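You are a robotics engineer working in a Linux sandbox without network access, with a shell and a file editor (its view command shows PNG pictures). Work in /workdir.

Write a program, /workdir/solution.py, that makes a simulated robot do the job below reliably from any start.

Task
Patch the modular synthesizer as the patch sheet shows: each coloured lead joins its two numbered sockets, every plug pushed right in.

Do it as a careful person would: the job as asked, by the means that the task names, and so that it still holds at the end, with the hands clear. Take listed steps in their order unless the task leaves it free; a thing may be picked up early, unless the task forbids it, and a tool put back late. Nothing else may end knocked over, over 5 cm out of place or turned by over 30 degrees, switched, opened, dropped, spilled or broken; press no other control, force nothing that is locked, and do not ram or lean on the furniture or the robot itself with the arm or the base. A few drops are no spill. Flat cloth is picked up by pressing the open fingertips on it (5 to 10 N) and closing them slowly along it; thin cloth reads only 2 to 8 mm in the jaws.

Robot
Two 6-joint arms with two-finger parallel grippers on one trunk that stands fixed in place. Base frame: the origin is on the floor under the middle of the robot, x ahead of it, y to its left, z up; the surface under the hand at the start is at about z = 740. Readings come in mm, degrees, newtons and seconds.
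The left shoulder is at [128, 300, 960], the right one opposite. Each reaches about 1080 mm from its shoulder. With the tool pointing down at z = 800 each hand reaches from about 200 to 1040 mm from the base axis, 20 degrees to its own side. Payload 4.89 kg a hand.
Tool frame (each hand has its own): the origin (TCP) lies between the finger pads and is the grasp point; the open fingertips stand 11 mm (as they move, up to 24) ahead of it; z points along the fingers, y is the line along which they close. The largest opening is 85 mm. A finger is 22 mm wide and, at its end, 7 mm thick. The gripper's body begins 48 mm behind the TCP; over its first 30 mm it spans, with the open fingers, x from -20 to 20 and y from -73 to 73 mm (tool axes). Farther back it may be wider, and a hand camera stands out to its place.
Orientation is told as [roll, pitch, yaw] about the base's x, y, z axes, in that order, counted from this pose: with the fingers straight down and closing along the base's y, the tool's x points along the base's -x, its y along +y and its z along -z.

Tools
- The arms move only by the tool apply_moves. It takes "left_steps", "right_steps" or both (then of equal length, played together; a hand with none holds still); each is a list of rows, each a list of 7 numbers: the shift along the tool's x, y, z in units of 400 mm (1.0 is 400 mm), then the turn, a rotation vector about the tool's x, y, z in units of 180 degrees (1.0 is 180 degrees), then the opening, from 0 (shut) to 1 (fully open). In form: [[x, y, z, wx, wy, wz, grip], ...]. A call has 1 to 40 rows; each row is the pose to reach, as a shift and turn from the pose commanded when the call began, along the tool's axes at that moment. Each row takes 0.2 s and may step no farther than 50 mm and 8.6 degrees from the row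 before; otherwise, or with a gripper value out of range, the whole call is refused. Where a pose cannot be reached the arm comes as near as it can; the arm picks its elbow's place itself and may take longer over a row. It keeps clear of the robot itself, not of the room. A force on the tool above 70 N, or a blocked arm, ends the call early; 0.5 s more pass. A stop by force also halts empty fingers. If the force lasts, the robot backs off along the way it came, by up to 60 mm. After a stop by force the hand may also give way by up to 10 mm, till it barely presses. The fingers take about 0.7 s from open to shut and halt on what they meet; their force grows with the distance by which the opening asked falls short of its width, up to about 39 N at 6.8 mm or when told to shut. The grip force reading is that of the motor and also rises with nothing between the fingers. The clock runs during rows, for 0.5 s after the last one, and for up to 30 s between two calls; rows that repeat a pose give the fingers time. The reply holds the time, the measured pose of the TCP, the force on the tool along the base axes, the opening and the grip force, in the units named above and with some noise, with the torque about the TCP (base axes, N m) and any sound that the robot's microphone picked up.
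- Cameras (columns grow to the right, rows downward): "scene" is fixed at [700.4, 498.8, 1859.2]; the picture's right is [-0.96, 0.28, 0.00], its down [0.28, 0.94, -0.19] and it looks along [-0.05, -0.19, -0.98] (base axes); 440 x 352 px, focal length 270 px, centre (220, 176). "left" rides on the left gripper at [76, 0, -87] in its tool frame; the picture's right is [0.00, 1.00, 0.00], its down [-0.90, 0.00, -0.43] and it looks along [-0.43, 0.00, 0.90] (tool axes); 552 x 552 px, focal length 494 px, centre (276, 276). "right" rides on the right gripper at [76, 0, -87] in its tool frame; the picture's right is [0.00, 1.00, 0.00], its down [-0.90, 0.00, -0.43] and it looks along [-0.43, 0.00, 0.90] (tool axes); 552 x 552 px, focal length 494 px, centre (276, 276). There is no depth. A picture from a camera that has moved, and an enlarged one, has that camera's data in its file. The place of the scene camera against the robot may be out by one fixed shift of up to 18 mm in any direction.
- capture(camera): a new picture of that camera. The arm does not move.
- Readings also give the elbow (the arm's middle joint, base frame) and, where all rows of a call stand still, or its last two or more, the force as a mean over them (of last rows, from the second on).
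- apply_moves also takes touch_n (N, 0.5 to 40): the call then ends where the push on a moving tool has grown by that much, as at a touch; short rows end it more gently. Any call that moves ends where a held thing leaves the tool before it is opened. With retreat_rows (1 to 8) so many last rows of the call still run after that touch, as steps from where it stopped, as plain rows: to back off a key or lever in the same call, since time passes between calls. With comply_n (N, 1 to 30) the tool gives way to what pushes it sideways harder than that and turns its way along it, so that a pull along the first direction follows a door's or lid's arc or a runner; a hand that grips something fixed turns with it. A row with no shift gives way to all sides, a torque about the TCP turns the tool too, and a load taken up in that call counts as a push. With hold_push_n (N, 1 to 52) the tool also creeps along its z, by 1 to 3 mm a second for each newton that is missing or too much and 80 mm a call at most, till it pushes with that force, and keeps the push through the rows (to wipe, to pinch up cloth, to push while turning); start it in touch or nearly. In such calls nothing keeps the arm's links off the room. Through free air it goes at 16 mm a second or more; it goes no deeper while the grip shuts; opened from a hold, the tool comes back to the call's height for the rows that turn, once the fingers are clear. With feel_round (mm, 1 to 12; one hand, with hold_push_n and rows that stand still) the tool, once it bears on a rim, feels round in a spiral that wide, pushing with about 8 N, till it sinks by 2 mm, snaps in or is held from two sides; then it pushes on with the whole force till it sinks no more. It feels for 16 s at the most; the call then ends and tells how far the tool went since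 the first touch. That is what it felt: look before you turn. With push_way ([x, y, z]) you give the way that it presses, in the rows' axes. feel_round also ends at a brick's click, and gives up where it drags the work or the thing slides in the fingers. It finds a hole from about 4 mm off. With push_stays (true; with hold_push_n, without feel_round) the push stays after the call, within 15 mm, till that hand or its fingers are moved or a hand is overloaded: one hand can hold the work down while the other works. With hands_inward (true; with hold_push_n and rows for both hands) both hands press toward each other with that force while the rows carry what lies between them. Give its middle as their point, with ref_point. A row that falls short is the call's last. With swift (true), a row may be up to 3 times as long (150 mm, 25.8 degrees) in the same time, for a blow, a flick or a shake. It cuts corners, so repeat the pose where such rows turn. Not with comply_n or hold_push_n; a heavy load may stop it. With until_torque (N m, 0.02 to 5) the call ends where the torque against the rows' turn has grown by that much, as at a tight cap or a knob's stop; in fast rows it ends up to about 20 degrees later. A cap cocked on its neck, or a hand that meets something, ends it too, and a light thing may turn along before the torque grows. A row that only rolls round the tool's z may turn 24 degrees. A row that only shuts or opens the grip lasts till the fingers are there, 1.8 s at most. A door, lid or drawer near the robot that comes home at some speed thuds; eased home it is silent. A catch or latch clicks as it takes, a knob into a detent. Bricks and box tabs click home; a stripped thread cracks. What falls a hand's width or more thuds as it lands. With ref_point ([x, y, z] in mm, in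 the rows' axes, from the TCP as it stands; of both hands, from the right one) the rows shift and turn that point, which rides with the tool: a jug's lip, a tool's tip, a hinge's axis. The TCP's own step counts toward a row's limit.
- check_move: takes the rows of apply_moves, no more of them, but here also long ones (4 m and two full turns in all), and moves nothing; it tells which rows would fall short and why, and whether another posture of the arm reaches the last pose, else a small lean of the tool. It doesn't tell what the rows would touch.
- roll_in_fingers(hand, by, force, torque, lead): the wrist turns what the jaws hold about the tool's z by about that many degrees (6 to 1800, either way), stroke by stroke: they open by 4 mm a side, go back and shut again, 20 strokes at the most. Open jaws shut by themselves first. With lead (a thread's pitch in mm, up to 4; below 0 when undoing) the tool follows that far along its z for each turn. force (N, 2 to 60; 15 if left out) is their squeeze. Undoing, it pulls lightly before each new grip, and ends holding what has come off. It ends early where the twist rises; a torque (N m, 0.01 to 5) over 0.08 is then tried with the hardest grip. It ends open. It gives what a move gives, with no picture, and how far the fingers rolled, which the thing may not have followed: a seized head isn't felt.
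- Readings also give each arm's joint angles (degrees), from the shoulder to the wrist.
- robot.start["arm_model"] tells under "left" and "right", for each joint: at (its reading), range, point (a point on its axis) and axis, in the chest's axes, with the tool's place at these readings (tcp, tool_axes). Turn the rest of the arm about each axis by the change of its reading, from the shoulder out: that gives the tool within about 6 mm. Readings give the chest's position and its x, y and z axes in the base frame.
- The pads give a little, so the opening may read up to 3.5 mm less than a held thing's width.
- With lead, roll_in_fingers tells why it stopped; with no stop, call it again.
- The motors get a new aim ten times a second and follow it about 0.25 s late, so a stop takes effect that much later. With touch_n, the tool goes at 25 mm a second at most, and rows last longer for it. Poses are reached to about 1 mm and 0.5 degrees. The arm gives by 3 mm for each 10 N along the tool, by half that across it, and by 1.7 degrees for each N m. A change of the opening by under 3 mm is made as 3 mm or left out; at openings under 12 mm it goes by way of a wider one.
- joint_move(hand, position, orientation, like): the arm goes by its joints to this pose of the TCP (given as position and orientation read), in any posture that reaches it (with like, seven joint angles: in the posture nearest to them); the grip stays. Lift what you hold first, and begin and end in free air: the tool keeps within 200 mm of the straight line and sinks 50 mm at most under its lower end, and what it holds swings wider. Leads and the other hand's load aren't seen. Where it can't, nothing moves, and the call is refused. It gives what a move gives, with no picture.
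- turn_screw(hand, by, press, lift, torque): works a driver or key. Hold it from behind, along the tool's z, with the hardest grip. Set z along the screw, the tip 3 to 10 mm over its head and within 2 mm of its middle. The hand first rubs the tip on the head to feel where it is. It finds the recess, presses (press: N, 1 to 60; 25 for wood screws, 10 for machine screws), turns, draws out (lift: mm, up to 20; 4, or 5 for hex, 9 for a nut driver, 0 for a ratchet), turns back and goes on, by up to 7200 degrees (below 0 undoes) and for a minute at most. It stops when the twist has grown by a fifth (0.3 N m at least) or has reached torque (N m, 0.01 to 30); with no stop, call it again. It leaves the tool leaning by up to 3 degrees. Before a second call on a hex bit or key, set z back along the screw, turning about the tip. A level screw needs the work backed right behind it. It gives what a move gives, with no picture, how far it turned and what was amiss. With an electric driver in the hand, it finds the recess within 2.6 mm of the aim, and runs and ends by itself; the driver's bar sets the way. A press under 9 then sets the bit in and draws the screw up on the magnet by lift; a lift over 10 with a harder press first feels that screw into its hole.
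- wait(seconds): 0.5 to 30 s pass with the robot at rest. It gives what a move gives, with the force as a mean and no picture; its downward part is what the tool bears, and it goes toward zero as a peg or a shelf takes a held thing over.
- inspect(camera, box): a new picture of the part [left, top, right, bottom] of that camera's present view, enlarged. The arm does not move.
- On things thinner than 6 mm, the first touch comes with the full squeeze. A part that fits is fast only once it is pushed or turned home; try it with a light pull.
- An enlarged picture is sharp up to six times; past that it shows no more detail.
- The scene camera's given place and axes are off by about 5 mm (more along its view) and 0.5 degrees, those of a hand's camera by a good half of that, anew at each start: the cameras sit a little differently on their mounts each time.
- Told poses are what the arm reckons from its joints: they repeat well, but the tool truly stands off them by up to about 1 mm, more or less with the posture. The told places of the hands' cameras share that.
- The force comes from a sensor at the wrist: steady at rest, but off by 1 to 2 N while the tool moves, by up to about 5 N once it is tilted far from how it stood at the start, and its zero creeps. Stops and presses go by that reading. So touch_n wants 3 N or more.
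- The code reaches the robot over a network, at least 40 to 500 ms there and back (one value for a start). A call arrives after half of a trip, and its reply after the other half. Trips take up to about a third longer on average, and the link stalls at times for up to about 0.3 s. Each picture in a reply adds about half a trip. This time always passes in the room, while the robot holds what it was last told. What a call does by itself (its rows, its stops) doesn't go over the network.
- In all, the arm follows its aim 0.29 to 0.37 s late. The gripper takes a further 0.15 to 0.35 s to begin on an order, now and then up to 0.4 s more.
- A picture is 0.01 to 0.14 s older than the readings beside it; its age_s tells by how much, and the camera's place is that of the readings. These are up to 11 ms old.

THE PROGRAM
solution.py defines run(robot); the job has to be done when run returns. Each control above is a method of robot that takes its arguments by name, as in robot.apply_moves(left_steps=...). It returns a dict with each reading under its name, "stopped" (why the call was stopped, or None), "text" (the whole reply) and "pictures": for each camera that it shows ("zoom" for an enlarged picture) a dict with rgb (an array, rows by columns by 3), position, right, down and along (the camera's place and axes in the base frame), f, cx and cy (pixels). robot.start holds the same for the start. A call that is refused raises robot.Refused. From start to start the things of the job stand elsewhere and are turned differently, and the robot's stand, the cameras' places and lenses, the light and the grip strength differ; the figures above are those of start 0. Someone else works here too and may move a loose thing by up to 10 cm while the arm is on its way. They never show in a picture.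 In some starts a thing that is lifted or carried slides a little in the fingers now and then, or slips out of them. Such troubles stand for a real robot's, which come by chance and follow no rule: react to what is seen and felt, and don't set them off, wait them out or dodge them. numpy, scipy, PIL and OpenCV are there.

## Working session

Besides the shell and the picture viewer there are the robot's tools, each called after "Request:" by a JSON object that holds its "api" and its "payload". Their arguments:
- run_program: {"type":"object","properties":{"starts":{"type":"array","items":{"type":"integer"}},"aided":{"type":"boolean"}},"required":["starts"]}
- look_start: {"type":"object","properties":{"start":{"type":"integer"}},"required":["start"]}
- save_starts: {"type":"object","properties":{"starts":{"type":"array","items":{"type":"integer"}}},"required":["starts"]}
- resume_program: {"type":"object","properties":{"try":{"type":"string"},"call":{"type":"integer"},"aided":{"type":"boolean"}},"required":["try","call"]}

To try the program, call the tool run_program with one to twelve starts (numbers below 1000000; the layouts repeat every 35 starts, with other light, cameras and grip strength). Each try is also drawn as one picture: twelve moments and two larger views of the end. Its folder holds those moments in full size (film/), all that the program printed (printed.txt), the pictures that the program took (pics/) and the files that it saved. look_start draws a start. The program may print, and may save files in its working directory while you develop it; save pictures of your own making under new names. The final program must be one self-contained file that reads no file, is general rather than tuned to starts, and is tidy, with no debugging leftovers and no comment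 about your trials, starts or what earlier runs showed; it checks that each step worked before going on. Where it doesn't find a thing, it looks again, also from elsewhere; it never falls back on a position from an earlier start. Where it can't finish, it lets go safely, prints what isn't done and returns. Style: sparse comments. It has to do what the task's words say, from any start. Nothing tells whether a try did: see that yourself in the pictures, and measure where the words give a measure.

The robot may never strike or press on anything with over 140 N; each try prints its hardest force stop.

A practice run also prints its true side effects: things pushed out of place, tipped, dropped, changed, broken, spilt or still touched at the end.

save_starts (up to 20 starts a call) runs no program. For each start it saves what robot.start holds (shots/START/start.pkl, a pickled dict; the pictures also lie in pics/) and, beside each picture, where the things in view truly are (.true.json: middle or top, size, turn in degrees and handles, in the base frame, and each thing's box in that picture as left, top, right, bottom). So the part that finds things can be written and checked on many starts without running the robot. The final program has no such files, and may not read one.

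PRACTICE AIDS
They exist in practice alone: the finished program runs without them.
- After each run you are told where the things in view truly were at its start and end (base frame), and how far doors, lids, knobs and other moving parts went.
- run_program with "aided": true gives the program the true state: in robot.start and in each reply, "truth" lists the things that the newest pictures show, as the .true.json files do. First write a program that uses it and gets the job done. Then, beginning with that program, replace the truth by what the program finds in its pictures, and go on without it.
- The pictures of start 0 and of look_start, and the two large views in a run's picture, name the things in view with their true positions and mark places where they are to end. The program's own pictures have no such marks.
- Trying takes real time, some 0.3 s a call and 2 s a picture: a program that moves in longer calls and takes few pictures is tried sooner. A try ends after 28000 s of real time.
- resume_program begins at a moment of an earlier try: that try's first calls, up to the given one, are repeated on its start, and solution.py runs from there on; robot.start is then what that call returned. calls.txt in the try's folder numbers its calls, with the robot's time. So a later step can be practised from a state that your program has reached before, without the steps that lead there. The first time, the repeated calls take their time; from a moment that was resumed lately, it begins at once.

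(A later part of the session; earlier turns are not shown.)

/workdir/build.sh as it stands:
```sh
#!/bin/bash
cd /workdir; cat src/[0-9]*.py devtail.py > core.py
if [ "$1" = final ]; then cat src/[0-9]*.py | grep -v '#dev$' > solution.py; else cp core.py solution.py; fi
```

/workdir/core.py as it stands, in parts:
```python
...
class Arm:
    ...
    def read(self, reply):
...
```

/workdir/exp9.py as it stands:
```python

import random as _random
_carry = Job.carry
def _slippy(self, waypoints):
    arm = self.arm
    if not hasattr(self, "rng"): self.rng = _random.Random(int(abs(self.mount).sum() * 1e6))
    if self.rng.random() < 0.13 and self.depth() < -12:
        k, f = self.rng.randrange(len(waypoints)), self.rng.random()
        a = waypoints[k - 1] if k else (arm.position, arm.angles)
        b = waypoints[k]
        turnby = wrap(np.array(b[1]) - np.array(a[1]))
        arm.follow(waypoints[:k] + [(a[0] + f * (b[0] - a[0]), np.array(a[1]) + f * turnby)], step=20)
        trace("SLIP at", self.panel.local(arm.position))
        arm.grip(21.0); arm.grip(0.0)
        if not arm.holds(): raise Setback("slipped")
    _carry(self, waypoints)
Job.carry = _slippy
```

```bash
cd /workdir; cat src/22_digits.py src/25_sheet.py src/30_plug.py
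```

```text
class Digits:
    """The numbers printed above the sockets, by which the panel is found again with plugs in it."""

    SLACK = 110

    def __init__(self, views, panel):
        inks = np.array([self.ink(view, view.without(view.logs.mean(2)), panel) for view in views])
        weights = np.array([np.abs(unit(view.position - panel.at(np.arange(-270, 271))) @ panel.inward) ** 6
                            for view in views])[:, None] * ~np.isnan(inks)
        self.known = (np.nansum(inks * weights, 0) / (weights.sum(0) + 1e-9)).astype(np.float32)

    @staticmethod
    def ink(view, grey, panel, slack=0):
        rights = np.arange(-270 - slack, 271 + slack)
        strip = sample(grey, view.project(panel.at(rights[None, :], 0, np.arange(8, 37)[:, None])))
        return np.minimum(cv2.dilate(np.nan_to_num(strip), np.ones((11, 11))) - strip, 0.7)

    def agreement(self, ink):
        """The correlation for each shift along the row, lowered where little of it is seen."""
        seen, ink, ones = np.float32(~np.isnan(ink)), np.nan_to_num(ink), np.ones_like(self.known)
        count, a, b, aa, bb, ab = (cv2.matchTemplate(x, y, cv2.TM_CCORR)[0] for x, y in (
            (seen, ones), (ink, ones), (seen, self.known), (ink ** 2, ones), (seen, self.known ** 2),
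            (ink, self.known)))
        count = count + 1.0
        spread = np.maximum((aa - a * a / count) * (bb - b * b / count), 1.0)
        return (ab - a * b / count) / np.sqrt(spread) * count / (count + 300)

    def locate(self, view, panel, inward=12, swing=2):
        """Where the panel stands now, looked for within so many mm and degrees; None if not seen."""
        grey = view.without(view.logs.mean(2))
        pivot = np.clip(panel.local(view.position)[0], -250, 250)

        def moved(x):
            turned = Panel(panel.at(pivot + x[0], x[1]), panel.heading + x[2])
            return Panel(turned.at(-pivot), turned.heading)

        best = []
        for depth, angle in itertools.product(np.arange(-inward, inward + 1, 4), np.arange(-swing, swing + 1, 2)):
            scores = self.agreement(self.ink(view, grey, moved((0, depth, angle)), self.SLACK))
            best.append((scores.max(), scores.argmax() - self.SLACK, depth, angle))
        start = np.array(max(best)[1:], float)
        fit = minimize(lambda x: -self.agreement(self.ink(view, grey, moved(x)))[0], start, method="Nelder-Mead",
                       options={"initial_simplex": start + np.r_[[[0, 0, 0]], np.diag([1, 2, 1])], "xatol": 0.05})
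        self.last = fit.x, -fit.fun  #dev
        return moved(fit.x) if -fit.fun > 0.6 else None


def dot_row(view):
    """The start and the step (pixels) of the longest level row of evenly spaced dots."""
    grey = view.without(view.logs.min(2))
    grid = np.stack(np.meshgrid(*(np.arange(n) + 0.5 for n in grey.shape[::-1])), -1)
    discs = []
    for radius in view.f * np.array([0.005, 0.0065, 0.008]):
        inside = np.max([sample(grey, grid + 0.8 * radius * way) for way in circle(1.0, 8)] + [grey], 0)
        around = np.sort([sample(grey, grid + 2 * radius * way) for way in circle(1.0, 12)], 0)
        discs.append(np.nan_to_num(around[2] - inside))
    dots = grid[peaks(np.max(discs, 0), int(0.025 * view.f) | 1, 0.3)][:100]
    right = np.cross(view.axes[:, 2], UP) @ view.axes[:, :2]
    best, row = 7, None
    for a, b in itertools.permutations(dots, 2):
        if unit(b - a) @ unit(right) < 0.97:
            continue
        for count in range(7, SOCKETS):
            step = (b - a) / count
            if 0.03 * view.f < np.linalg.norm(step) < 0.08 * view.f:
                places = (dots - a) @ np.array([step, [-step[1], step[0]]]).T / (step @ step)
                near = (np.abs(places - np.round(places) * [1, 0]) < [0.15, 0.08]).all(1)
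                near &= (places[:, 0] > -0.5) & (places[:, 0] < count + 0.5)
                if near.sum() > best:
                    best, row = near.sum(), np.polyfit(np.round(places[near, 0]), dots[near], 1)[::-1]
    return row


def read_sheet(view):
    """The two socket numbers of each colour, from the sheet's row of dots; None if not plain."""
    row = dot_row(view)
    if row is None:
        return None
    start, step = row
    axes = np.array([step, [step[1], -step[0]]])
    dots = start + np.arange(-7, SOCKETS + 7)[:, None] * step
    logs = view.without(view.logs)
    around = sample(logs, dots[:, None] + circle(0.4, 16) @ axes)
    paper = np.percentile(around, 70, axis=1)
    rims = np.min([sample(logs, dots[:, None] + circle(r, 16) @ axes) for r in np.linspace(0.1, 0.3, 7)], 0)
    ringed = np.percentile((around - rims).max(2), 25, axis=1)
    lightness = np.percentile(around.mean(2), 30, axis=1) - np.median(paper[7:14])
    dotted = np.nan_to_num(ringed + 0.3 * lightness, nan=-1.0)
    worst = [dotted[k:k + SOCKETS].min() for k in range(8)]
    if max(worst) < -0.1:
        return None
    first = np.argmax(worst)
    inks = np.median(sample(logs, dots[:, None] + circle(0.07, 8) @ axes), 1) - paper
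    patches = {}
    for number, ink in enumerate(inks[first:first + SOCKETS], 1):
        colour = name_hue(-np.diff(ink)) if np.linalg.norm(np.diff(ink)) > 0.35 else "white"
        if colour != "white" or ink.mean() > -0.4:
            patches.setdefault(colour, []).append(number)
    return patches if all(len(numbers) == 2 for numbers in patches.values()) else None


HUES = {"red": 3, "yellow": 88, "green": 142, "blue": 240, "purple": 315}


def likeness(logs, colour):
    """A value that is higher on this colour than on wood, felt, steel and the fingers."""
    r, g, b = logs[..., 0], logs[..., 1], logs[..., 2]
    if colour == "red":
        return r - np.maximum(g, b) - np.maximum(np.abs(g - b) - 0.3, 0)
    if colour == "yellow":
        return g - b - 2 * np.maximum(np.abs(r - g - 0.13) - 0.15, 0)
    if colour == "green":
        return g - np.maximum(r, b)
    if colour == "blue":
        return b - np.maximum(r, g)
    if colour == "purple":
        return np.minimum(r, b) - g
    return np.minimum(g, b)


def name_hue(chroma):
    return min(HUES, key=lambda colour: abs(wrap(heading_of(chroma) - HUES[colour])))


class Plug:
    """The middle of a plug's barrel and the way to its tip."""

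    def __init__(self, centre, axis, score=0.0):
        self.centre, self.axis, self.score = np.array(centre, float), unit(np.array(axis, float)), score
        self.heading = heading_of(self.axis)
        self.pitch = float(np.degrees(np.arcsin(self.axis[2])))
        self.tip = self.centre + TIP * self.axis


def flank(alongs, radii):
    return [(along, radius, 0.0, angle) for along, radius in np.broadcast(alongs, radii) for angle in (0, 180)]


def arc(along, radius, rounding, angles):
    return [(along, radius - rounding, rounding, angle) for angle in angles]


# Points on a plug's edges: place along the axis, radius, rounding, and angle round the axis.
SILHOUETTE = np.array(arc(BARREL - 1.6, RADIUS, 1.6, np.linspace(25, 155, 12))
                      + arc(1.6 - BARREL, RADIUS, 1.6, -np.r_[20:56:7, 125:161:7])
                      + flank([-14, 0, 14], RADIUS) + flank([-10, -6, -3, 6, 10], RADIUS))
TAIL = np.array(flank(np.linspace(-28, -19, 4), np.linspace(3.1, 4.25, 4))
                + arc(-29, 3.0, 0, np.linspace(30, 150, 7)) + arc(-BARREL, 4.5, 0, np.linspace(30, 150, 5)))
PIN = np.array(flank([34, 38.5, 43], 3.1) + arc(TIP - 1.5, 3.1, 1.5, np.linspace(30, 150, 7)))
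EDGES = np.r_[SILHOUETTE[:-10], TAIL, PIN]


def outline(view, centres, axes, edges):
    """Pixels on these edges of each plug, and their outward normals for a step of 1 mm (nil if hidden)."""
    centres, axes = centres[:, None], axes[:, None]
    eye = unit(view.position - centres)
    lean = (eye * axes).sum(-1, keepdims=True)
    side, ahead, bulge = unit(np.cross(axes, eye)), unit(axes - lean * eye), np.sign(lean) * unit(lean * axes - eye)
    along, radius, rounding, angle = edges.T[..., None]
    cos, sin = np.cos(np.radians(angle)), np.sin(np.radians(angle))
    normals = unit(cos * (np.abs(lean) + 1e-6) * side + sin * ahead)
    points = centres + along * axes + radius * (cos * side + sin * bulge) + rounding * normals
    hidden = (along > BARREL) & ((along - BARREL) * np.sqrt(1 - lean ** 2) < -lean * (RADIUS - 0.7))
    pixels = view.project(points)
    return pixels, view.project(points + normals * ~hidden) - pixels


def colour_score(view, image, centres, axes, width):
    """How much more of the colour there is just inside each barrel than just outside."""
    pixels, normals = outline(view, centres, axes, SILHOUETTE)
    step = sample(image, pixels - width * normals) - sample(image, pixels + width * normals)
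    return np.nan_to_num(np.tanh(step / 0.35)).mean(1)


def edge_score(view, edges, centres, axes, width):
    """How plainly each plug's edges show, whether light on dark or dark on light."""
    pixels, normals = outline(view, centres, axes, edges)
    across, along = (np.linalg.norm(sample(view.logs, pixels - step) - sample(view.logs, pixels + step), axis=-1)
                     for step in (width * normals, width * normals[..., ::-1] * [1, -1]))
    return np.nan_to_num(np.tanh((across - 0.7 * along) / 0.35)).mean(1)


def fit_plug(views, colour, place, spread, edges=None):
    """The plug that fits all views best; place turns rows of parameters into poses."""
    images = [likeness(view.logs, colour) for view in views]

    def scores(tries, width):
        centres, axes = place(tries)
        for view, image in zip(views, images):
            step = max(width, 0.9 * np.linalg.norm(centres[0] - view.position) / view.f)
            score = colour_score(view, image, centres, axes, step)
            yield score if edges is None else 0.25 * score + 0.75 * edge_score(view, edges, centres, axes, step)

    random = np.random.default_rng(0)
    mean, cover = np.zeros(len(spread)), np.diag(np.square(spread))
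    for width in (1.8, 1.5, 1.3, 1.0, 0.8, 0.6, 0.5, 0.4, 0.3, 0.3, 0.3, 0.3):
        tries = random.multivariate_normal(mean, cover, 700 if edges is None else 1200)
        merit = np.mean(list(scores(tries, width)), 0) - 0.003 * np.square(tries / spread).sum(1)
        best = tries[np.argsort(-merit)[:35]]
        mean, cover = best.mean(0), 1.5 * np.cov(best.T) + np.diag(np.square(spread)) * 1e-4
    centres, axes = place(mean[None])
    return Plug(centres[0], axes[0], float(min(scores(mean[None], 1.2 if edges is None else 0.6))[0]))


def first_good(fits, enough):
    """The first of these plugs that scores enough, or else the best."""
    tried = []
    for plug in fits:
        tried.append(plug)
        if plug.score > enough:
            break
    return max(tried, key=lambda plug: plug.score)


def fit_lying(views, colour, guess, spread, edges=None):
    """Refits a plug's x, y, heading, height and pitch."""
    def place(x):
        return guess.centre + x[:, [0, 1, 3]], direction(guess.heading + x[:, 2], guess.pitch + x[:, 4])
    return fit_plug(views, colour, place, np.array(spread), edges)


def across_plug(view, image, plug, distances, offsets):
    """The image's values at these distances along the plug (rows) and offsets beside it (columns)."""
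    side = unit(np.cross(plug.axis, view.position - plug.centre))
    points = plug.centre + np.multiply.outer(distances, plug.axis)[:, None] + np.multiply.outer(offsets, side)
    return sample(image, view.project(points))


def colour_of(view, plug):
    barrel = across_plug(view, view.logs, plug, np.linspace(-12, 12, 9), np.linspace(-5.5, 5.5, 7))
    chroma = -np.diff(np.nan_to_num(barrel).mean((0, 1)))
    lamplight = np.clip(chroma.mean(), 0, 0.25)
    return "white" if np.linalg.norm(chroma - lamplight) < 0.22 else name_hue(chroma - 0.07)


def lead_signs(view, image, plug):
    """How plainly a tail cone and a cable show behind the plug, each from 0 to 1."""
    cone = across_plug(view, image, plug, [-21, -23, -25, -27], [-8, 8, -2, 0, 2])
    cable = across_plug(view, image, plug, [-52, -56, -60, -64], np.arange(-18, 19))
    ridge = np.nan_to_num(cable[:, 5:-5] - np.maximum(cable[:, :-10], cable[:, 10:])).max(1)
    steps = np.nan_to_num(cone[:, 2:].min(1) - cone[:, :2].max(1)), ridge
    return np.array([np.tanh(np.median(step) / 0.3).clip(0, 1) for step in steps])


def find_plugs(view, colour, middle, half, hidden=()):
    """The plugs of a colour that lie within half of middle, the plainest first."""
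    image = view.without(likeness(view.logs, colour), hidden)
    steps = np.arange(-half, half + 1.0)
    ground = middle + np.stack(np.broadcast_arrays(steps[None, :], steps[:, None], 0.0), -1)
    plan = sample(image, view.project(ground))
    unseen = np.isnan(plan)
    plan[unseen] = 9.0
    plan -= cv2.morphologyEx(plan, cv2.MORPH_OPEN, cv2.getStructuringElement(cv2.MORPH_ELLIPSE, (31, 31)))
    plan[unseen] = 0.0
    plan = cv2.erode(cv2.medianBlur(plan, 5), cv2.getStructuringElement(cv2.MORPH_ELLIPSE, (9, 9)))
    headings = np.arange(0, 180, 7.5)
    bars = []
    for heading in headings:
        bar = np.zeros((31, 31), np.float32)
        reach = 13 * direction(heading)[:2]
        cv2.line(bar, *(tuple(np.round(15 + s * reach).astype(int)) for s in (-1, 1)), 1.0, 3)
        bars.append(cv2.filter2D(plan, -1, bar / bar.sum()))
    found = []
    for row, column in list(zip(*peaks(np.max(bars, 0), 21, 0.1)))[:10]:
        heading = headings[np.argmax([bar[row, column] for bar in bars])]
        plug = fit_lying([view], colour, Plug(ground[row, column], direction(heading)), (3, 3, 8, 0.01, 0.01))
        if plug.score < 0.25 or not view.sees(plug.centre, 15) or colour_of(view, plug) != colour:
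            continue
        plug = max((plug, Plug(plug.centre, -plug.axis)), key=lambda p: lead_signs(view, image, p).sum())
        plug = fit_lying([view], colour, plug, (1.5, 1.5, 3, 0.01, 0.01))
        plug.score *= 0.5 + 0.25 * lead_signs(view, image, plug).sum()
        if plug.score > 0.4 and all(np.linalg.norm(plug.centre - other.centre) > 12 for other in found):
            edges = fit_lying([view], colour, plug, (2, 2, 3, 2, 3), EDGES).score
            found.append(Plug(plug.centre, plug.axis, float(np.sqrt(plug.score * max(edges, 0)))))
    return sorted(found, key=lambda plug: -plug.score)


def fit_seated(view, colour, panel, number):
    """The plug in a socket, and the length of pin that still shows."""
    def fit(showing):
        def place(x):
            centres = panel.at(panel.offset(number) + x[:, 0], x[:, 1] - BARREL - showing, x[:, 2])
            return centres, direction(panel.heading + x[:, 3], x[:, 4])
        return fit_plug([view], colour, place, np.array([0.5, 7.0, 0.3, 0.5, 0.5]), EDGES[:-len(PIN)])
    plug = first_good(map(fit, (0, 20)), 0.4)
    return plug, -BARREL - panel.local(plug.centre)[1]
```

```bash
cd /workdir; cat src/40_arm.py src/45_grasp.py; cat devtail.py
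```

```text
FLIP = np.diag([-1.0, 1.0, -1.0])
WIDEST = 85.0


def tool_axes(angles):
    """From heading, tilt (the fingers lean along the heading) and roll about the heading."""
    angles = np.asarray(angles, float)
    return Rotation.from_euler("ZXY", angles[..., [0, 2, 1]] * [1, 1, -1], degrees=True).as_matrix() @ FLIP


def hand_bodies(gap):
    """Convex bodies round the fingers, their links and the palm, in the tool frame."""
    half, end = gap / 2, 24.5 - 12.5 * (gap / WIDEST) ** 2
    bodies = [corners((-22, 22), (-75, 75), (-50, -70))]
    for side in ([1, 1, 1], [1, -1, 1]):
        knuckle = corners((-14, 14), (half + 6, half + 24), (end - 38, end - 52))
        bodies += [corners((-12, 12), (half - 1.5, half + 9), (end - 40, end)) * side,
                   np.r_[corners((-12, 12), (half + 3, half + 14), (end - 16,)), knuckle] * side,
                   np.r_[corners((-14, 14), (half + 10, 60), (-48,)), knuckle] * side]
    return bodies


class Arm:
    def __init__(self, robot, hand):
        self.robot, self.hand = robot, hand
        start = robot.start
        model = start["arm_model"][hand]
        chest, origin = np.array(start["chest axes"]).T, np.array(start["chest position"])
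        self.limits = np.array(model["range"])
        self.rest = np.array(model["at"])
        self.pivots = np.array(model["point"]) @ chest.T + origin
        self.hinges = np.array(model["axis"]) @ chest.T
        self.rest_pose = chest @ model["tcp"] + origin, chest @ np.array(model["tool_axes"]).T
        self.snaps = 0
        self.read(start)
        self.opening = min(self.gap, WIDEST)

    def read(self, reply):
        self.stopped = reply["stopped"]
        self.snaps += "snap" in str(reply.get("heard"))
        self.position = np.array(reply[f"{self.hand}_position"], float)
        self.axes = Rotation.from_euler("xyz", reply[f"{self.hand}_orientation"], degrees=True).as_matrix() @ FLIP
        self.force = np.array(reply[f"{self.hand}_wrist_force"], float)
        self.torque = np.array(reply[f"{self.hand}_ft_torque"], float)
        self.gap = reply[f"{self.hand}_finger_gap"]
        self.joints = np.array(reply[f"{self.hand}_joint angles"], float)
        self.angles = Rotation.from_matrix(self.axes @ FLIP).as_euler("ZXY", degrees=True)[[0, 2, 1]] * [1, -1, 1]
        self.angles[0] = self.unwound(self.position, self.angles[0])
        trace("  ", self.hand[0], reply["time_s"], self.position, self.angles, "F", self.force, "gap", self.gap, (self.stopped or "")[:150], reply.get("heard") or "")  #dev

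    def unwound(self, position, heading):
        """The heading as the last joint gets there, without passing its stop."""
        bearing = heading_of(position - self.pivots[0])
        return bearing + wrap(heading - bearing)

    def reaches(self, position, angles):
        joints, wanted = self.joints.copy(), tool_axes(angles)
        joints[6] -= self.angles[0] - self.unwound(position, angles[0])
        for _ in range(60):
            joints = joints.clip(*self.limits.T)
            spin, shift, pivots, hinges = np.eye(3), np.zeros(3), [], []
            for pivot, hinge, change in zip(self.pivots, self.hinges, np.radians(joints - self.rest)):
                pivots.append(spin @ pivot + shift)
                hinges.append(spin @ hinge)
                spin = spin @ turn(hinge * change)
                shift = pivots[-1] - spin @ pivot
            tcp, axes = spin @ self.rest_pose[0] + shift, spin @ self.rest_pose[1]
            error = np.r_[position - tcp, 200 * rotvec_of(wanted @ axes.T)]
            if np.linalg.norm(error) < 0.5:
                return joints[3] > 22 and abs(joints[6]) < self.limits[6, 1] - 5
            slopes = np.vstack([np.cross(hinges, tcp - np.array(pivots)).T, 200 * np.array(hinges).T])
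            step = np.linalg.solve(slopes.T @ slopes + 25 * np.eye(len(joints)), slopes.T @ error)
            joints += np.degrees(step * min(1.0, 0.3 / np.abs(step).max()))
        return False

    def follow(self, waypoints, step=40.0, opening=None, **options):
        """Goes through (position, angles) waypoints in straight lines; False if it was stopped."""
        if opening is not None:
            self.opening = opening
        poses, last = [], np.r_[self.position, self.angles]
        for position, angles in waypoints:
            pose = np.r_[position, self.unwound(position, angles[0]), angles[1:]]
            change = pose - last
            count = max(np.linalg.norm(change[:3]) / step, np.abs(change[3:]).sum() / 7.5, 1)
            poses += list(np.linspace(last, pose, int(np.ceil(count)) + 1)[1:])
            last = pose
        poses.append(last)
        while poses:
            rows = []
            while poses and len(rows) < 40:
                spin = rotvec_of(self.axes.T @ tool_axes(poses[0][3:])) / np.pi
                if np.linalg.norm(spin) > 0.8:
                    break
                shift = self.axes.T @ (poses.pop(0)[:3] - self.position) / 400
                rows.append([float(v) for v in (*shift, *spin, self.opening / WIDEST)])
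            self.read(self.robot.apply_moves(**{f"{self.hand}_steps": rows}, **options))
            if self.stopped:
                return False
        return True

    def go(self, position, angles=None, **options):
        return self.follow([(position, self.angles if angles is None else angles)], **options)

    def shift(self, by, **options):
        return self.go(self.position + by, **options)

    def nudge(self, shift, spin, pivot):
        """Moves the aim a little, whatever the load: a shift, and a turn (degrees) about the pivot."""
        row = np.r_[shift @ self.axes / 400, spin @ self.axes / 180, self.opening / WIDEST].tolist()
        self.read(self.robot.apply_moves(**{f"{self.hand}_steps": [row] * 3},
                                         ref_point=((pivot - self.position) @ self.axes).tolist()))

    def stay(self, count, **options):
        rows = [[0.0] * 6 + [self.opening / WIDEST]] * count
        self.read(self.robot.apply_moves(**{f"{self.hand}_steps": rows}, **options))

    def grip(self, opening):
        self.opening = opening
        self.stay(3)

    def holds(self):
        return self.opening == 0 and self.gap > 2.5

    def picture(self):
        picture = self.robot.capture(camera=self.hand)["pictures"][self.hand]
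        return dict(picture, hand=[self.position + body @ self.axes.T for body in hand_bodies(self.gap)])


def filled(*spans):
    return corners(*(np.linspace(low, high, int((high - low) / 14) + 2) for low, high in spans))


HAND = np.r_[filled((-11, 11), (-19, 19), (-10, 24)), filled((-14, 14), (-38, 38), (-45, -15)),
             filled((-20, 20), (-62, 62), (-78, -48)), filled((-42, 42), (-42, 42), (-160, -80)),
             filled((55, 98), (-25, 25), (-108, -68))]


def grasp_position(plug, angles):
    """The TCP at which the pads hold the barrel behind its middle and just clear what it lies on."""
    axes = tool_axes(angles)
    tips = corners((-11, 11), (-16, 16), (23.7,)) @ axes.T
    rise = -tips[:, 2].min() - RADIUS + 0.7
    back = 22.0 * axes[:, 2] @ plug.axis - 1.0
    across = np.cross(axes[:, 1], plug.axis)
    return plug.centre - back * plug.axis + across * rise / across[2]


def hand_clears(panel, plugged, position, angles):
    """Whether the hand keeps off the case, its knobs and the plugs in these sockets."""
    right, inward, up = panel.local(position + HAND @ tool_axes(angles).T).T
    case = (np.abs(right) < CASE_HALF_WIDTH + 3) & (inward > -6) & (up < top_of(inward) + 5 + 25 * (inward > 45))
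    beside = np.abs(right[:, None] - panel.offset(list(plugged))).min(1, initial=99.0)
    return not (case | (beside < 10) & (inward > -50) & (inward < 0) & (up < 10)).any()


def held_pose(held, tip, heading):
    """The tool pose that puts a held plug level, with its tip here."""
    tilt = np.degrees(np.arctan2(held.axis[2] * -np.sign(held.axis[0]), abs(held.axis[0])))
    angles = (heading - np.degrees(np.arcsin(held.axis[1])) + 180 * (held.axis[0] > 0), tilt, 0.0)
    return tip - tool_axes(angles) @ held.tip, angles


def fit_held(view, colour, arm, held):
    """Refits a plug in the fingers; held and the result are in the tool frame."""
    def place(x):
        slant = np.arctan2(held.axis[2], -held.axis[0]) + np.radians(x[:, 3])
        axes = unit(np.stack([-np.cos(slant), np.radians(x[:, 4]), np.sin(slant)], -1))
        return arm.position + (held.centre * [1, 0, 1] + x[:, :3]) @ arm.axes.T, axes @ arm.axes.T
    plug = max((fit_plug([view], colour, place, np.array(spread), EDGES)
                for spread in ((2.0, 0.5, 2.0, 2.5, 0.5), (5.0, 1.0, 5.0, 8.0, 4.0))), key=lambda fit: fit.score)
    return Plug(arm.axes.T @ (plug.centre - arm.position), arm.axes.T @ plug.axis, plug.score)



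import json as _json, pickle as _pickle, traceback as _tb, time as _time
np.set_printoptions(precision=1, suppress=True, linewidth=250, legacy="1.25")
_LINES, _NOTES, _CALLS = [], [], [0]
def trace(*a):
    _LINES.append(f"[{_CALLS[0]}] " + " ".join(f"{x:.2f}" if isinstance(x, (float, np.floating)) else str(x) for x in a))
def note(tag, view, job):
    trace("pic", tag)
    p = {k: v for k, v in view.picture.items() if k != "rgb"}; p["gap"] = job.arm.gap
    _NOTES.append(dict(call=_CALLS[0], tag=tag, picture=p, mount=job.mount.copy(), seated=dict(job.plugged), position=job.arm.position, axes=job.arm.axes,
                       panel=None if job.panel is None else (job.panel.origin.copy(), job.panel.heading), extra=getattr(job, "extra", None)))
import sys as _sys
_look = Job.look
def _dev_look(self):
    view = _look(self)
    f = _sys._getframe(1)
    while f.f_code.co_name in ("look_from", "<listcomp>"): f = f.f_back
    name, high = f.f_code.co_name, self.arm.position[2] > 850
    tag = dict(find_panel="row", survey="cal", find_panel_again="again", read_patches="sheet", sightings="over", run="over", secure="after", inspect="final",
               pick="held1", close_in="far" if high else "near", insert="check" if high else "held2").get(name, name)
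    note(tag, view, self)
    return view
Job.look = _dev_look
class _Spy:
    def __init__(s, r): s._r = r
    def __getattr__(s, k):
        v = getattr(s._r, k)
        if k in ("start", "Refused"): return v
        def f(**kw):
            out = v(**kw); _CALLS[0] += 1
            if "truth" in out and k in ("capture", "inspect"): _NOTES.append(dict(call=_CALLS[0], tag="truth", truth=out["truth"]))
            return out
        return f
_run = run
def run(robot):
    t = _time.process_time()
    try:
        _run(_Spy(robot))
    except Exception:
        trace(_tb.format_exc()); print(_tb.format_exc()[-600:])
    finally:
        trace("cpu", _time.process_time() - t)
        open("trace.txt", "w").write("\n".join(_LINES) + "\n")
        _pickle.dump(_NOTES, open("notes.pkl", "wb"))
```

```bash
cd /workdir; cat -n src/50_job.py | sed -n 1,250p
```

```text
     1	CRUISE_Z = 880.0
     2	PARKED = (np.array([420.0, -280.0, 1120.0]), (0.0, 0.0, 0.0))
     3	PICK_OPENING = 22.0
     4	STANDOFF = 40.0
     5	SLANT, STEEPEST = 25.0, 37.0  # Held more steeply, a plug hides its pin from the hand's camera.
     6	HOLD_DOWN_N = 50.0
     7	RIM_PUSH_N, GRIP_PUSH_N, FULL_PUSH_N = 14.0, 32.0, 45.0
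     8	SLIDING_N = 16.0  # Above this push a plug may slide in the fingers.
     9	SEATED_SCORE = 0.36
    10	
    11	
    12	class Setback(Exception):
    13	    """A step did not work."""
    14	
    15	
    16	class Job:
    17	    def __init__(self, robot):
    18	        self.arm, self.helper = Arm(robot, "left"), Arm(robot, "right")
    19	        self.mount = np.zeros(6)
    20	        self.panel = self.digits = self.held = None
    21	        self.braced = False
    22	        self.patches, self.plugged, self.home = {}, {}, set()
    23	        self.last_seen = {}
    24	        self.failures = []
    25	
    26	    # Looking
    27	
    28	    def look(self):
    29	        return View(self.arm.picture(), self.mount)
    30	
    31	    def travel(self, position, angles, opening):
    32	        arm = self.arm
    33	        height = max(CRUISE_Z, min(arm.position[2], position[2]))
    34	        if arm.position[2] < height - 1:
    35	            arm.shift((height - arm.position[2]) * UP)
    36	        waypoints = [(np.r_[position[:2], height], angles)] if position[2] < height else []
    37	        if not arm.follow(waypoints + [(position, angles)], opening=opening):
    38	            raise Setback("the arm was stopped on its way")
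    39	
    40	    def look_from(self, right, inward, up, swing, tilt):
    41	        position = self.panel.at(right, inward, up)
    42	        for more in (0, 10, 20):
    43	            angles = (self.panel.heading + swing, tilt + more, 0)
    44	            if self.arm.reaches(position, angles):
    45	                break
    46	        self.travel(position, angles, WIDEST)
    47	        return self.look()
    48	
    49	    def find_panel(self):
    50	        height = TABLE_Z + SOCKET_HEIGHT
    51	        home = self.arm.position
    52	        for heading in (-30, 10, -70, 50, -110):
    53	            self.travel(home, (heading, 25, 0), WIDEST)
    54	            row = find_row(self.look(), height)
    55	            for back in (400, 430, 370, 460) if row else ():
    56	                self.panel, count = row
    57	                trace("row", self.panel.origin, self.panel.heading, count)  #dev
    58	                if count == SOCKETS and self.survey():
    59	                    return
    60	                row = find_row(self.look_from(0, -back, 300, 0, 25), height) or row
    61	        raise Setback("the row of sockets was not found")
    62	
    63	    def survey(self):
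    64	        """Calibrates the camera on the sockets; False unless all of them showed."""
    65	        stations = ((0, -240, 150, 0, 30), (-170, -150, 100, 0, 30), (-170, -150, 120, -40, 10),
    66	                    (0, -130, 95, 0, 45), (0, -130, 120, 0, 0), (170, -150, 120, 40, 10), (170, -150, 100, 0, 30))
    67	        pictures = [self.look_from(*station).picture for station in stations]
    68	        mount, panel, seen = calibrate(pictures, self.panel)
    69	        trace("cal", mount, panel.origin, panel.heading, seen)  #dev
    70	        if len(seen) == SOCKETS:
    71	            self.mount, self.panel = mount, panel
    72	            self.digits = Digits([View(picture, mount) for picture in pictures], panel)
    73	        return len(seen) == SOCKETS
    74	
    75	    def track_panel(self, view):
    76	        panel = self.digits.locate(view, self.panel)
    77	        trace("track", *self.digits.last)  #dev
    78	        self.panel = panel or self.panel
    79	        return panel is not None
    80	
    81	    def find_panel_again(self):
    82	        for right in (0, -150, 150):
    83	            view = self.look_from(right, -260, 200, 0, 25)
    84	            panel = self.digits.locate(view, self.panel) or self.digits.locate(view, self.panel, 108, 20)
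    85	            if panel:
    86	                self.panel = panel
    87	                return
    88	        raise Setback("the panel was not found again")
    89	
    90	    def read_patches(self):
    91	        for station in ((0, -200, 330, 0, 50), (0, -150, 280, 0, 55), (80, -250, 350, 0, 50), (-80, -250, 300, 0, 55)):
    92	            patches = read_sheet(self.look_from(*station))
    93	            trace("sheet", patches)  #dev
    94	            if patches:
    95	                return patches
    96	        raise Setback("the patch sheet could not be read")
    97	
    98	    def plugs_in(self, view, colour, middle=None, half=330):
    99	        panel = self.panel
   100	        hidden = [corners((-CASE_HALF_WIDTH, CASE_HALF_WIDTH), (-3, 380), (-SOCKET_HEIGHT, 40))]
   101	        hidden += [corners(panel.offset(n) + np.array([-8, 8]), (-36, 0), (-8, 8)) for n in self.plugged]
   102	        if middle is None:
   103	            middle = view.hit(view.centre, (TRAY_Z + RADIUS) * UP)
   104	        found = find_plugs(view, colour, middle, half, [panel.at(*body.T) for body in hidden])
   105	        trace("plugs", colour, [(panel.local(p.centre)[:2].round(), round(wrap(p.heading - panel.heading)), round(p.score, 2)) for p in found])  #dev
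   106	        return [plug for plug in found if -380 < panel.local(plug.centre)[1] < 150]
   107	
   108	    def sightings(self, colour):
   109	        """Yields the loose plugs of a colour that show from ever more distant viewpoints."""
   110	        right, inward, _ = self.panel.local(self.last_seen.get(colour, self.panel.at(0, -120)))
   111	        near = [(right + a, inward + b) for a, b in ((0, -120), (-90, -60), (90, -180))]
   112	        wide = sorted(((r, -250) for r in (-330, -110, 110, 330)), key=lambda spot: abs(spot[0] - right))
   113	        for right, inward in near + wide:
   114	            view = self.look_from(np.clip(right, -340, 380), np.clip(inward, -330, -120), 230, 0, 0)
   115	            yield self.plugs_in(view, colour)
   116	
   117	    # Picking up
   118	
   119	    def plan_grasp(self, plug, swings=(0, 7, -7, 180)):
   120	        """The swing from the plug's heading, the position and the angles of the easiest grasp."""
   121	        def effort(choice):
   122	            swing, tilt, roll = choice
   123	            return abs(swing) / 4 + abs(tilt - (SLANT + plug.pitch if swing < 90 else 0)) / 10 + abs(roll) / 6
   124	
   125	        for swing, tilt, roll in sorted(itertools.product(swings, range(-5, 50, 5), range(-18, 19, 6)), key=effort):
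   126	            angles = (plug.heading + swing, tilt, roll)
   127	            position = grasp_position(plug, angles)
   128	            if (all(hand_clears(self.panel, self.plugged, position + up * UP, angles) for up in (0, 15, 30, 60))
   129	                    and all(self.arm.reaches(position + up * UP, angles) for up in (0, 115))):
   130	                trace("grasp", (swing, tilt, roll))  #dev
   131	                return swing, position, angles
   132	        raise Setback("the plug lies where the fingers cannot get at it")
   133	
   134	    def close_in(self, colour, plug):
   135	        """Comes down over a plug, measuring it from two heights; gives the plug and the hand's swing."""
   136	        swing, position, angles = self.plan_grasp(plug)
   137	        self.travel(position + 110 * UP - 25 * direction(angles[0]) * (angles[1] > 15), angles, PICK_OPENING)
   138	        far = self.look()
   139	        there = [p for p in self.plugs_in(far, colour, plug.centre, 70)
   140	                 if np.linalg.norm(p.centre - plug.centre) < 32 and abs(p.axis @ plug.axis) > 0.9]
   141	        if not there:
   142	            raise Setback("the plug is not where it was")
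   143	        plug = Plug(there[0].centre, there[0].axis * np.sign(there[0].axis @ plug.axis))
   144	        _, position, angles = self.plan_grasp(plug, [swing])
   145	        self.arm.go(position + 28 * UP, angles)
   146	        views = [far, self.look()]
   147	        # It may rest on another lead, above the table.
   148	        centres = (far.hit(far.project(plug.centre), plug.centre + up * UP) for up in (0, 12, 24))
   149	        guesses = [Plug(centre, plug.axis) for centre in centres]
   150	        plug = first_good((fit_lying(views, colour, guess, (2.5, 2.5, 2, 4, 5), EDGES) for guess in guesses), 0.55)
   151	        trace("lying", self.panel.local(plug.centre), plug.heading, plug.pitch, plug.score)  #dev
   152	        if plug.score < 0.42:
   153	            raise Setback("the plug does not show from close by")
   154	        plug.centre[2] = max(plug.centre[2], TABLE_Z + RADIUS)
   155	        return plug, swing
   156	
   157	    def pick(self, colour, plug):
   158	        arm = self.arm
   159	        self.last_seen[colour] = plug.centre
   160	        plug, swing = self.close_in(colour, plug)
   161	        _, position, angles = self.plan_grasp(plug, [swing])
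   162	        for opening in (PICK_OPENING, 18.0):
   163	            arm.go(position + 17 * UP, angles, opening=opening + abs(swing) % 180 * 0.6)
   164	            arm.go(position, angles, step=2.0, touch_n=4.0)
   165	            short = arm.position[2] - position[2]
   166	            if short < 2.5:
   167	                break
   168	        trace("short", short)  #dev
   169	        if short > 6:
   170	            raise Setback("the fingers did not get down to the plug")
   171	        self.shut_on(plug)
   172	        if not 11.5 < arm.gap < 17.5:
   173	            arm.grip(PICK_OPENING)
   174	            raise Setback("the plug is not alone between the fingers")
   175	        self.carry([(arm.position + 40 * UP, arm.angles)])
   176	        if swing == 180:
   177	            raise Setback("the plug has to be turned round")
   178	        self.check_held(colour, self.look())
   179	
   180	    def shut_on(self, plug):
   181	        arm = self.arm
   182	        arm.grip(0.0)
   183	        self.held = Plug(arm.axes.T @ (plug.centre - arm.position) * [1, 0, 1], arm.axes.T @ plug.axis * [1, 0, 1])
   184	
   185	    def check_held(self, colour, view):
   186	        held = fit_held(view, colour, self.arm, self.held)
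   187	        trace("held", self.held.centre, self.held.tip, "->", held.centre, held.tip, round(held.score, 2))  #dev
   188	        if held.score < 0.44:
   189	            raise Setback("the plug does not show in the fingers")
   190	        if not (-10 < held_pose(held, UP, 0)[1][1] < STEEPEST and held.centre @ held.axis > -2):
   191	            raise Setback("the plug sits badly in the fingers")
   192	        self.held = held
   193	
   194	    def carry(self, waypoints, **options):
   195	        if not self.arm.follow(waypoints, step=20, **options) or not self.arm.holds():
   196	            raise Setback("the plug was lost or held up on the way")
   197	
   198	    def lay_down(self):
   199	        """Lowers the held plug to the table, well clear of the case and pointing toward it."""
   200	        arm, panel = self.arm, self.panel
   201	        right = panel.local(arm.position)[0]
   202	        if self.depth() > -STANDOFF and abs(right) < CASE_HALF_WIDTH:
   203	            arm.shift((-STANDOFF - self.depth()) * panel.inward, step=10)
   204	        centre = panel.at(np.clip(right, -200, 300), -170, TRAY_Z + RADIUS - panel.origin[2])
   205	        for swing in (0, 30, -30, 60, -60, 90, -90):
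   206	            plug = Plug(centre, direction(panel.heading + swing))
   207	            position, angles = held_pose(self.held, plug.tip, plug.heading)
   208	            if arm.reaches(position, angles):
   209	                break
   210	        height = max(arm.position[2], panel.origin[2] + 55)
   211	        if arm.follow([(np.r_[arm.position[:2], height], arm.angles), (np.r_[position[:2], height], angles),
   212	                       (position + 30 * UP, angles)], step=20):
   213	            arm.shift(-38 * UP, step=3, touch_n=4.0)
   214	
   215	    def let_go(self, colour=None):
   216	        """Lays down what is held and lifts both hands clear."""
   217	        arm = self.arm
   218	        self.unbrace()
   219	        if arm.holds():
   220	            self.lay_down()
   221	        if arm.opening == 0:
   222	            self.last_seen[colour] = arm.position
   223	            arm.grip(PICK_OPENING)
   224	        arm.shift(max(CRUISE_Z - arm.position[2], 0) * UP, step=20)
   225	
   226	    # Plugging in
   227	
   228	    def brace(self, number):
   229	        """Holds the case down with the other hand, which would slide under the push alone."""
   230	        helper, panel = self.helper, self.panel
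   231	        offset = panel.offset(number)
   232	        spots = [(CASE_HALF_WIDTH - 5, 100, tilt) for tilt in (0, 8)]
   233	        if offset < PITCH:
   234	            spots = [(right, 22, 30) for right in np.arange(max(offset + 130, -60), 250, 20)] + spots
   235	        for right, inward, tilt in spots:
   236	            angles = (panel.heading + 90, tilt, 0)
   237	            position = panel.at(right, inward, top_of(inward) + 2) - tool_axes(angles) @ [min(tilt, 11), 0, 24]
   238	            if all(helper.reaches(position + up * UP, angles) for up in (-15, 120)):
   239	                break
   240	        else:
   241	            return
   242	        trace("brace", right, inward, tilt)  #dev
   243	        self.braced = True
   244	        if not helper.follow([(position + 120 * UP, angles), (position + 30 * UP, angles)], opening=0.0):
   245	            raise Setback("the other hand was stopped on its way")
   246	        helper.go(position - 10 * UP, angles, step=5, touch_n=15.0)
   247	        helper.stay(10, hold_push_n=HOLD_DOWN_N, push_way=(helper.axes.T @ -UP).tolist(), push_stays=True)
   248	        trace("braced", helper.position - position, helper.force)  #dev
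   249	
   250	    def unbrace(self):
```

```bash
cd /workdir; cat -n src/50_job.py | sed -n 250,460p
```

```text
   250	    def unbrace(self):
   251	        if self.braced:
   252	            self.braced = False
   253	            self.helper.follow([(self.helper.position + 120 * UP, self.helper.angles), PARKED])
   254	
   255	    def tip_pose(self, hole, depth, up=0.0):
   256	        return held_pose(self.held, hole + depth * self.panel.inward + up * UP, self.panel.heading)
   257	
   258	    def depth(self):
   259	        return self.panel.local(self.arm.position + self.arm.axes @ self.held.tip)[1]
   260	
   261	    def insert(self, colour, number):
   262	        """Puts the held plug into its socket and lets go; True if it snapped in."""
   263	        arm = self.arm
   264	        rise = max(self.panel.origin[2] + 55 - arm.position[2], 0)
   265	        self.carry([(arm.position + rise * UP, arm.angles), self.tip_pose(self.panel.socket(number), -STANDOFF, 75)])
   266	        view = self.look()
   267	        self.check_held(colour, view)
   268	        if not self.track_panel(view):
   269	            self.let_go(colour)
   270	            self.find_panel_again()
   271	            raise Setback("the panel had moved")
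   272	        self.brace(number)
   273	        for right, up in ((0, 0), (0, 0), (0, 1.7), (0, -1.7), (1.7, 0), (-1.7, 0)):
   274	            hole = self.panel.socket(number)
   275	            self.carry([self.tip_pose(hole, -STANDOFF)])
   276	            view = self.look()
   277	            self.check_held(colour, view)
   278	            for pixel in find_holes(view, self.panel, [number], 3.0).values():
   279	                hole = view.hit(pixel, self.panel.origin, self.panel.inward)
   280	                trace("hole", self.panel.local(hole) - [self.panel.offset(number), 0, 0])  #dev
   281	            hole = hole + right * self.panel.right + up * UP
   282	            self.carry([self.tip_pose(hole, depth) for depth in (-16, -9, -4)], touch_n=10.0)
   283	            snapped = self.push_in(GRIP_PUSH_N)
   284	            if not arm.holds():
   285	                raise Setback("the plug was lost at the socket")
   286	            if self.depth() > 13:
   287	                arm.grip(PICK_OPENING)
   288	                return snapped
   289	            trace("miss"), self.look()  #dev
   290	            arm.shift((-14 - self.depth()) * self.panel.inward, step=4)
   291	        raise Setback("the plug did not find its socket")
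   292	
   293	    def push_in(self, limit):
   294	        """Feeds the plug in by small steps, yielding to the socket; True if it snapped in."""
   295	        arm, inward = self.arm, self.panel.inward
   296	        snaps, unloaded = arm.snaps, [(arm.force, arm.torque)]
   297	        snapped, stalls = False, 0
   298	        for _ in range(32):
   299	            force, torque = (arm.force, arm.torque) - np.mean(unloaded, 0)
   300	            depth, push = self.depth(), -force @ inward
   301	            if 0 < depth < 8 and push < 2:
   302	                unloaded.append((arm.force, arm.torque))
   303	            if push < SLIDING_N:
   304	                deepest = min(depth + 14, 33)
   305	            if not snapped and arm.snaps > snaps:
   306	                snapped, limit = True, min(limit, push + 4)
   307	            stalled = push > (limit if depth > 6 else RIM_PUSH_N)
   308	            stalls += stalled
   309	            pivot = arm.position + arm.axes @ self.held.tip - max(depth, 0) / 2 * inward
   310	            twist = torque + np.cross(arm.position - pivot, force) / 1000
   311	            twist -= twist @ inward * inward
   312	            trace(f"tip {depth:.1f} push {push:.1f} side {force @ self.panel.right:.1f} {force[2]:.1f} T {twist @ self.panel.right:.2f} {twist[2]:.2f}")  #dev
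   313	            if stalls > (0 if snapped or depth > 28 else 3) or depth > deepest or not arm.holds():
   314	                break
   315	            step = -1.0 if stalled else 1.5 if snapped else 2.5 if push > 2 else 3.0
   316	            spin = (push > 5) * np.sign(twist) * np.clip(10 * (np.abs(twist) - 0.09 - 0.002 * push), 0, 1.2)
   317	            arm.nudge(step * inward + 0.15 * (force + push * inward), spin, pivot)
   318	        arm.shift(-0.15 * max(push, 0) * inward, step=3)
   319	        return snapped
   320	
   321	    def above(self, number):
   322	        return self.panel.at(self.panel.offset(number), -35, 85), (self.panel.heading, 25, 0)
   323	
   324	    def secure(self, number, snapped):
   325	        """Looks at a plug in its socket, and pushes on its back till no pin shows."""
   326	        arm, colour = self.arm, self.plugged[number]
   327	        for pushes in range(4):
   328	            arm.go(*self.above(number), step=20)
   329	            view = self.look()
   330	            if not self.track_panel(view):
   331	                self.unbrace()
   332	                self.find_panel_again()
   333	                self.travel(*self.above(number), PICK_OPENING)
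   334	                continue
   335	            plug, showing = fit_seated(view, colour, self.panel, number)
   336	            trace("seated", showing, plug.score, snapped)  #dev
   337	            if plug.score < SEATED_SCORE or showing > 27:
   338	                del self.plugged[number]
   339	                self.last_seen[colour] = arm.position
   340	                raise Setback("the plug did not stay in its socket")
   341	            if showing < (2.0 if snapped else 0.6 + 0.3 * pushes):
   342	                self.home.add(number)
   343	                break
   344	            if pushes < 3:
   345	                snapped = self.press(number, plug)
   346	        self.unbrace()
   347	
   348	    def press(self, number, plug):
   349	        """Shuts the fingers round a plug's tail, where they cannot slide, and pushes on the barrel's back."""
   350	        arm = self.arm
   351	        if not self.braced:
   352	            self.brace(number)
   353	        for tilt in (8, 16, 25):
   354	            angles = (self.panel.heading, tilt, 0)
   355	            position = plug.centre - (BARREL + 2) * plug.axis - tool_axes(angles) @ [-11, 0, 19]
   356	            if arm.reaches(position, angles):
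   357	                break
   358	        arm.go(position + 30 * UP, angles, step=20)
   359	        arm.go(position, angles, step=3, touch_n=5.0)
   360	        self.shut_on(plug)
   361	        snapped = self.push_in(FULL_PUSH_N)
   362	        arm.grip(PICK_OPENING)
   363	        return snapped
   364	
   365	    # The whole job
   366	
   367	    def failed_near(self, plug):
   368	        return sum(np.linalg.norm(plug.centre - place) < 15 for place in self.failures)
   369	
   370	    def patch(self, colour, numbers, plugs):
   371	        """Plugs in a lead's free ends, the nearer plug into the farther socket so it is not twisted."""
   372	        sightings, setbacks = self.sightings(colour), 0
   373	        while setbacks < 8:
   374	            free = [number for number in numbers if number not in self.plugged]
   375	            if not free:
   376	                return
   377	            plug = None
   378	            try:
   379	                while not plugs:
   380	                    plugs = next(sightings, None)
   381	                    if plugs is None:
   382	                        return
   383	                    plugs = [p for p in plugs if p.score > 0.5 + 0.12 * self.failed_near(p)][:len(free)]
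   384	                middle = np.mean([p.centre for p in plugs], 0)
   385	                side = np.sign(self.panel.local(middle)[0] - np.mean(self.panel.offset(numbers)))
   386	                plug = min(plugs, key=lambda p: (self.failed_near(p), side * self.panel.local(p.centre)[0]))
   387	                number = min(free, key=lambda n: side * n)
   388	                trace("==", colour, number, setbacks)  #dev
   389	                plugs, sightings = [], self.sightings(colour)
   390	                self.pick(colour, plug)
   391	                plug = None
   392	                snapped = self.insert(colour, number)
   393	                self.plugged[number] = colour
   394	                self.secure(number, snapped)
   395	            except Setback as setback:
   396	                trace("setback", setback)  #dev
   397	                setbacks += 1
   398	                self.failures += [plug.centre] if plug else []
   399	                self.let_go(colour)
   400	
   401	    def inspect(self):
   402	        """Looks along the row, and deals again with each plug that is not plainly home."""
   403	        doubtful = []
   404	        for middle in (13, 10, 7, 4, 1):
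   405	            view = self.look_from(self.panel.offset(middle), -110, 110, 0, 20)
   406	            self.track_panel(view)
   407	            for number in set(self.plugged) & {middle - 1, middle, middle + 1}:
   408	                plug, showing = fit_seated(view, self.plugged[number], self.panel, number)
   409	                trace("final", number, showing, plug.score)  #dev
   410	                if plug.score < SEATED_SCORE or showing > 1.5 or number not in self.home:
   411	                    doubtful.append(number)
   412	        for number in doubtful:
   413	            self.home.discard(number)
   414	            try:
   415	                self.travel(*self.above(number), PICK_OPENING)
   416	                self.secure(number, False)
   417	            except Setback:
   418	                self.let_go()
   419	
   420	    def missing(self):
   421	        return [f"{colour} {number}" for colour, numbers in self.patches.items()
   422	                for number in numbers if number not in self.home]
   423	
   424	    def run(self):
   425	        self.helper.go(*PARKED, opening=0.0)
   426	        self.find_panel()
   427	        self.patches = self.read_patches()
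   428	        views = [self.look_from(right, -250, 230, 0, 0) for right in (300, -300)]
   429	        leads = {}
   430	        for colour in self.patches:
   431	            plugs = [plug for view in views for plug in self.plugs_in(view, colour) if plug.score > 0.5]
   432	            leads[colour] = sorted(plugs, key=lambda plug: -plug.score)[:2]
   433	        places = {colour: self.panel.local(plugs[0].centre)[0] if plugs else np.inf for colour, plugs in leads.items()}
   434	        self.last_seen = {colour: plugs[0].centre for colour, plugs in leads.items() if plugs}
   435	        for _ in range(3):
   436	            self.failures = []
   437	            for colour in sorted(self.patches, key=lambda c: (places[c] > 0, abs(places[c]))):
   438	                self.patch(colour, self.patches[colour], leads.pop(colour, []))
   439	            self.inspect()
   440	            if not self.missing():
   441	                break
   442	
   443	
   444	def run(robot):
   445	    job = Job(robot)
   446	    try:
   447	        job.run()
   448	    except (Setback, robot.Refused) as trouble:
   449	        print("Stopped early:", trouble)
   450	    job.let_go()
   451	    job.arm.shift(120 * UP)
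   452	    if not job.patches:
   453	        print("Not done: no lead is plugged in.")
   454	    elif job.missing():
   455	        print("Not done: these plugs are not home:", ", ".join(job.missing()))
   456	    else:
   457	        print("All plugs are home.")
```

```bash
cd /workdir; sed -i 's/def _slippy(self, waypoints):/def _slippy(self, waypoints, **options):/; s/    _carry(self, waypoints)$/    _carry(self, waypoints, **options)/' exp9.py; cat exp9.py; ./build.sh && cat core.py exp9.py > solution.py && python3 -c "import ast;ast.parse(open('solution.py').read())"
```

```text
import random as _random
_carry = Job.carry
def _slippy(self, waypoints, **options):
    arm = self.arm
    if not hasattr(self, "rng"): self.rng = _random.Random(int(abs(self.mount).sum() * 1e6))
    if self.rng.random() < 0.13 and self.depth() < -12:
        k, f = self.rng.randrange(len(waypoints)), self.rng.random()
        a = waypoints[k - 1] if k else (arm.position, arm.angles)
        b = waypoints[k]
        turnby = wrap(np.array(b[1]) - np.array(a[1]))
        arm.follow(waypoints[:k] + [(a[0] + f * (b[0] - a[0]), np.array(a[1]) + f * turnby)], step=20)
        trace("SLIP at", self.panel.local(arm.position))
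        arm.grip(21.0); arm.grip(0.0)
        if not arm.holds(): raise Setback("slipped")
    _carry(self, waypoints, **options)
Job.carry = _slippy
```

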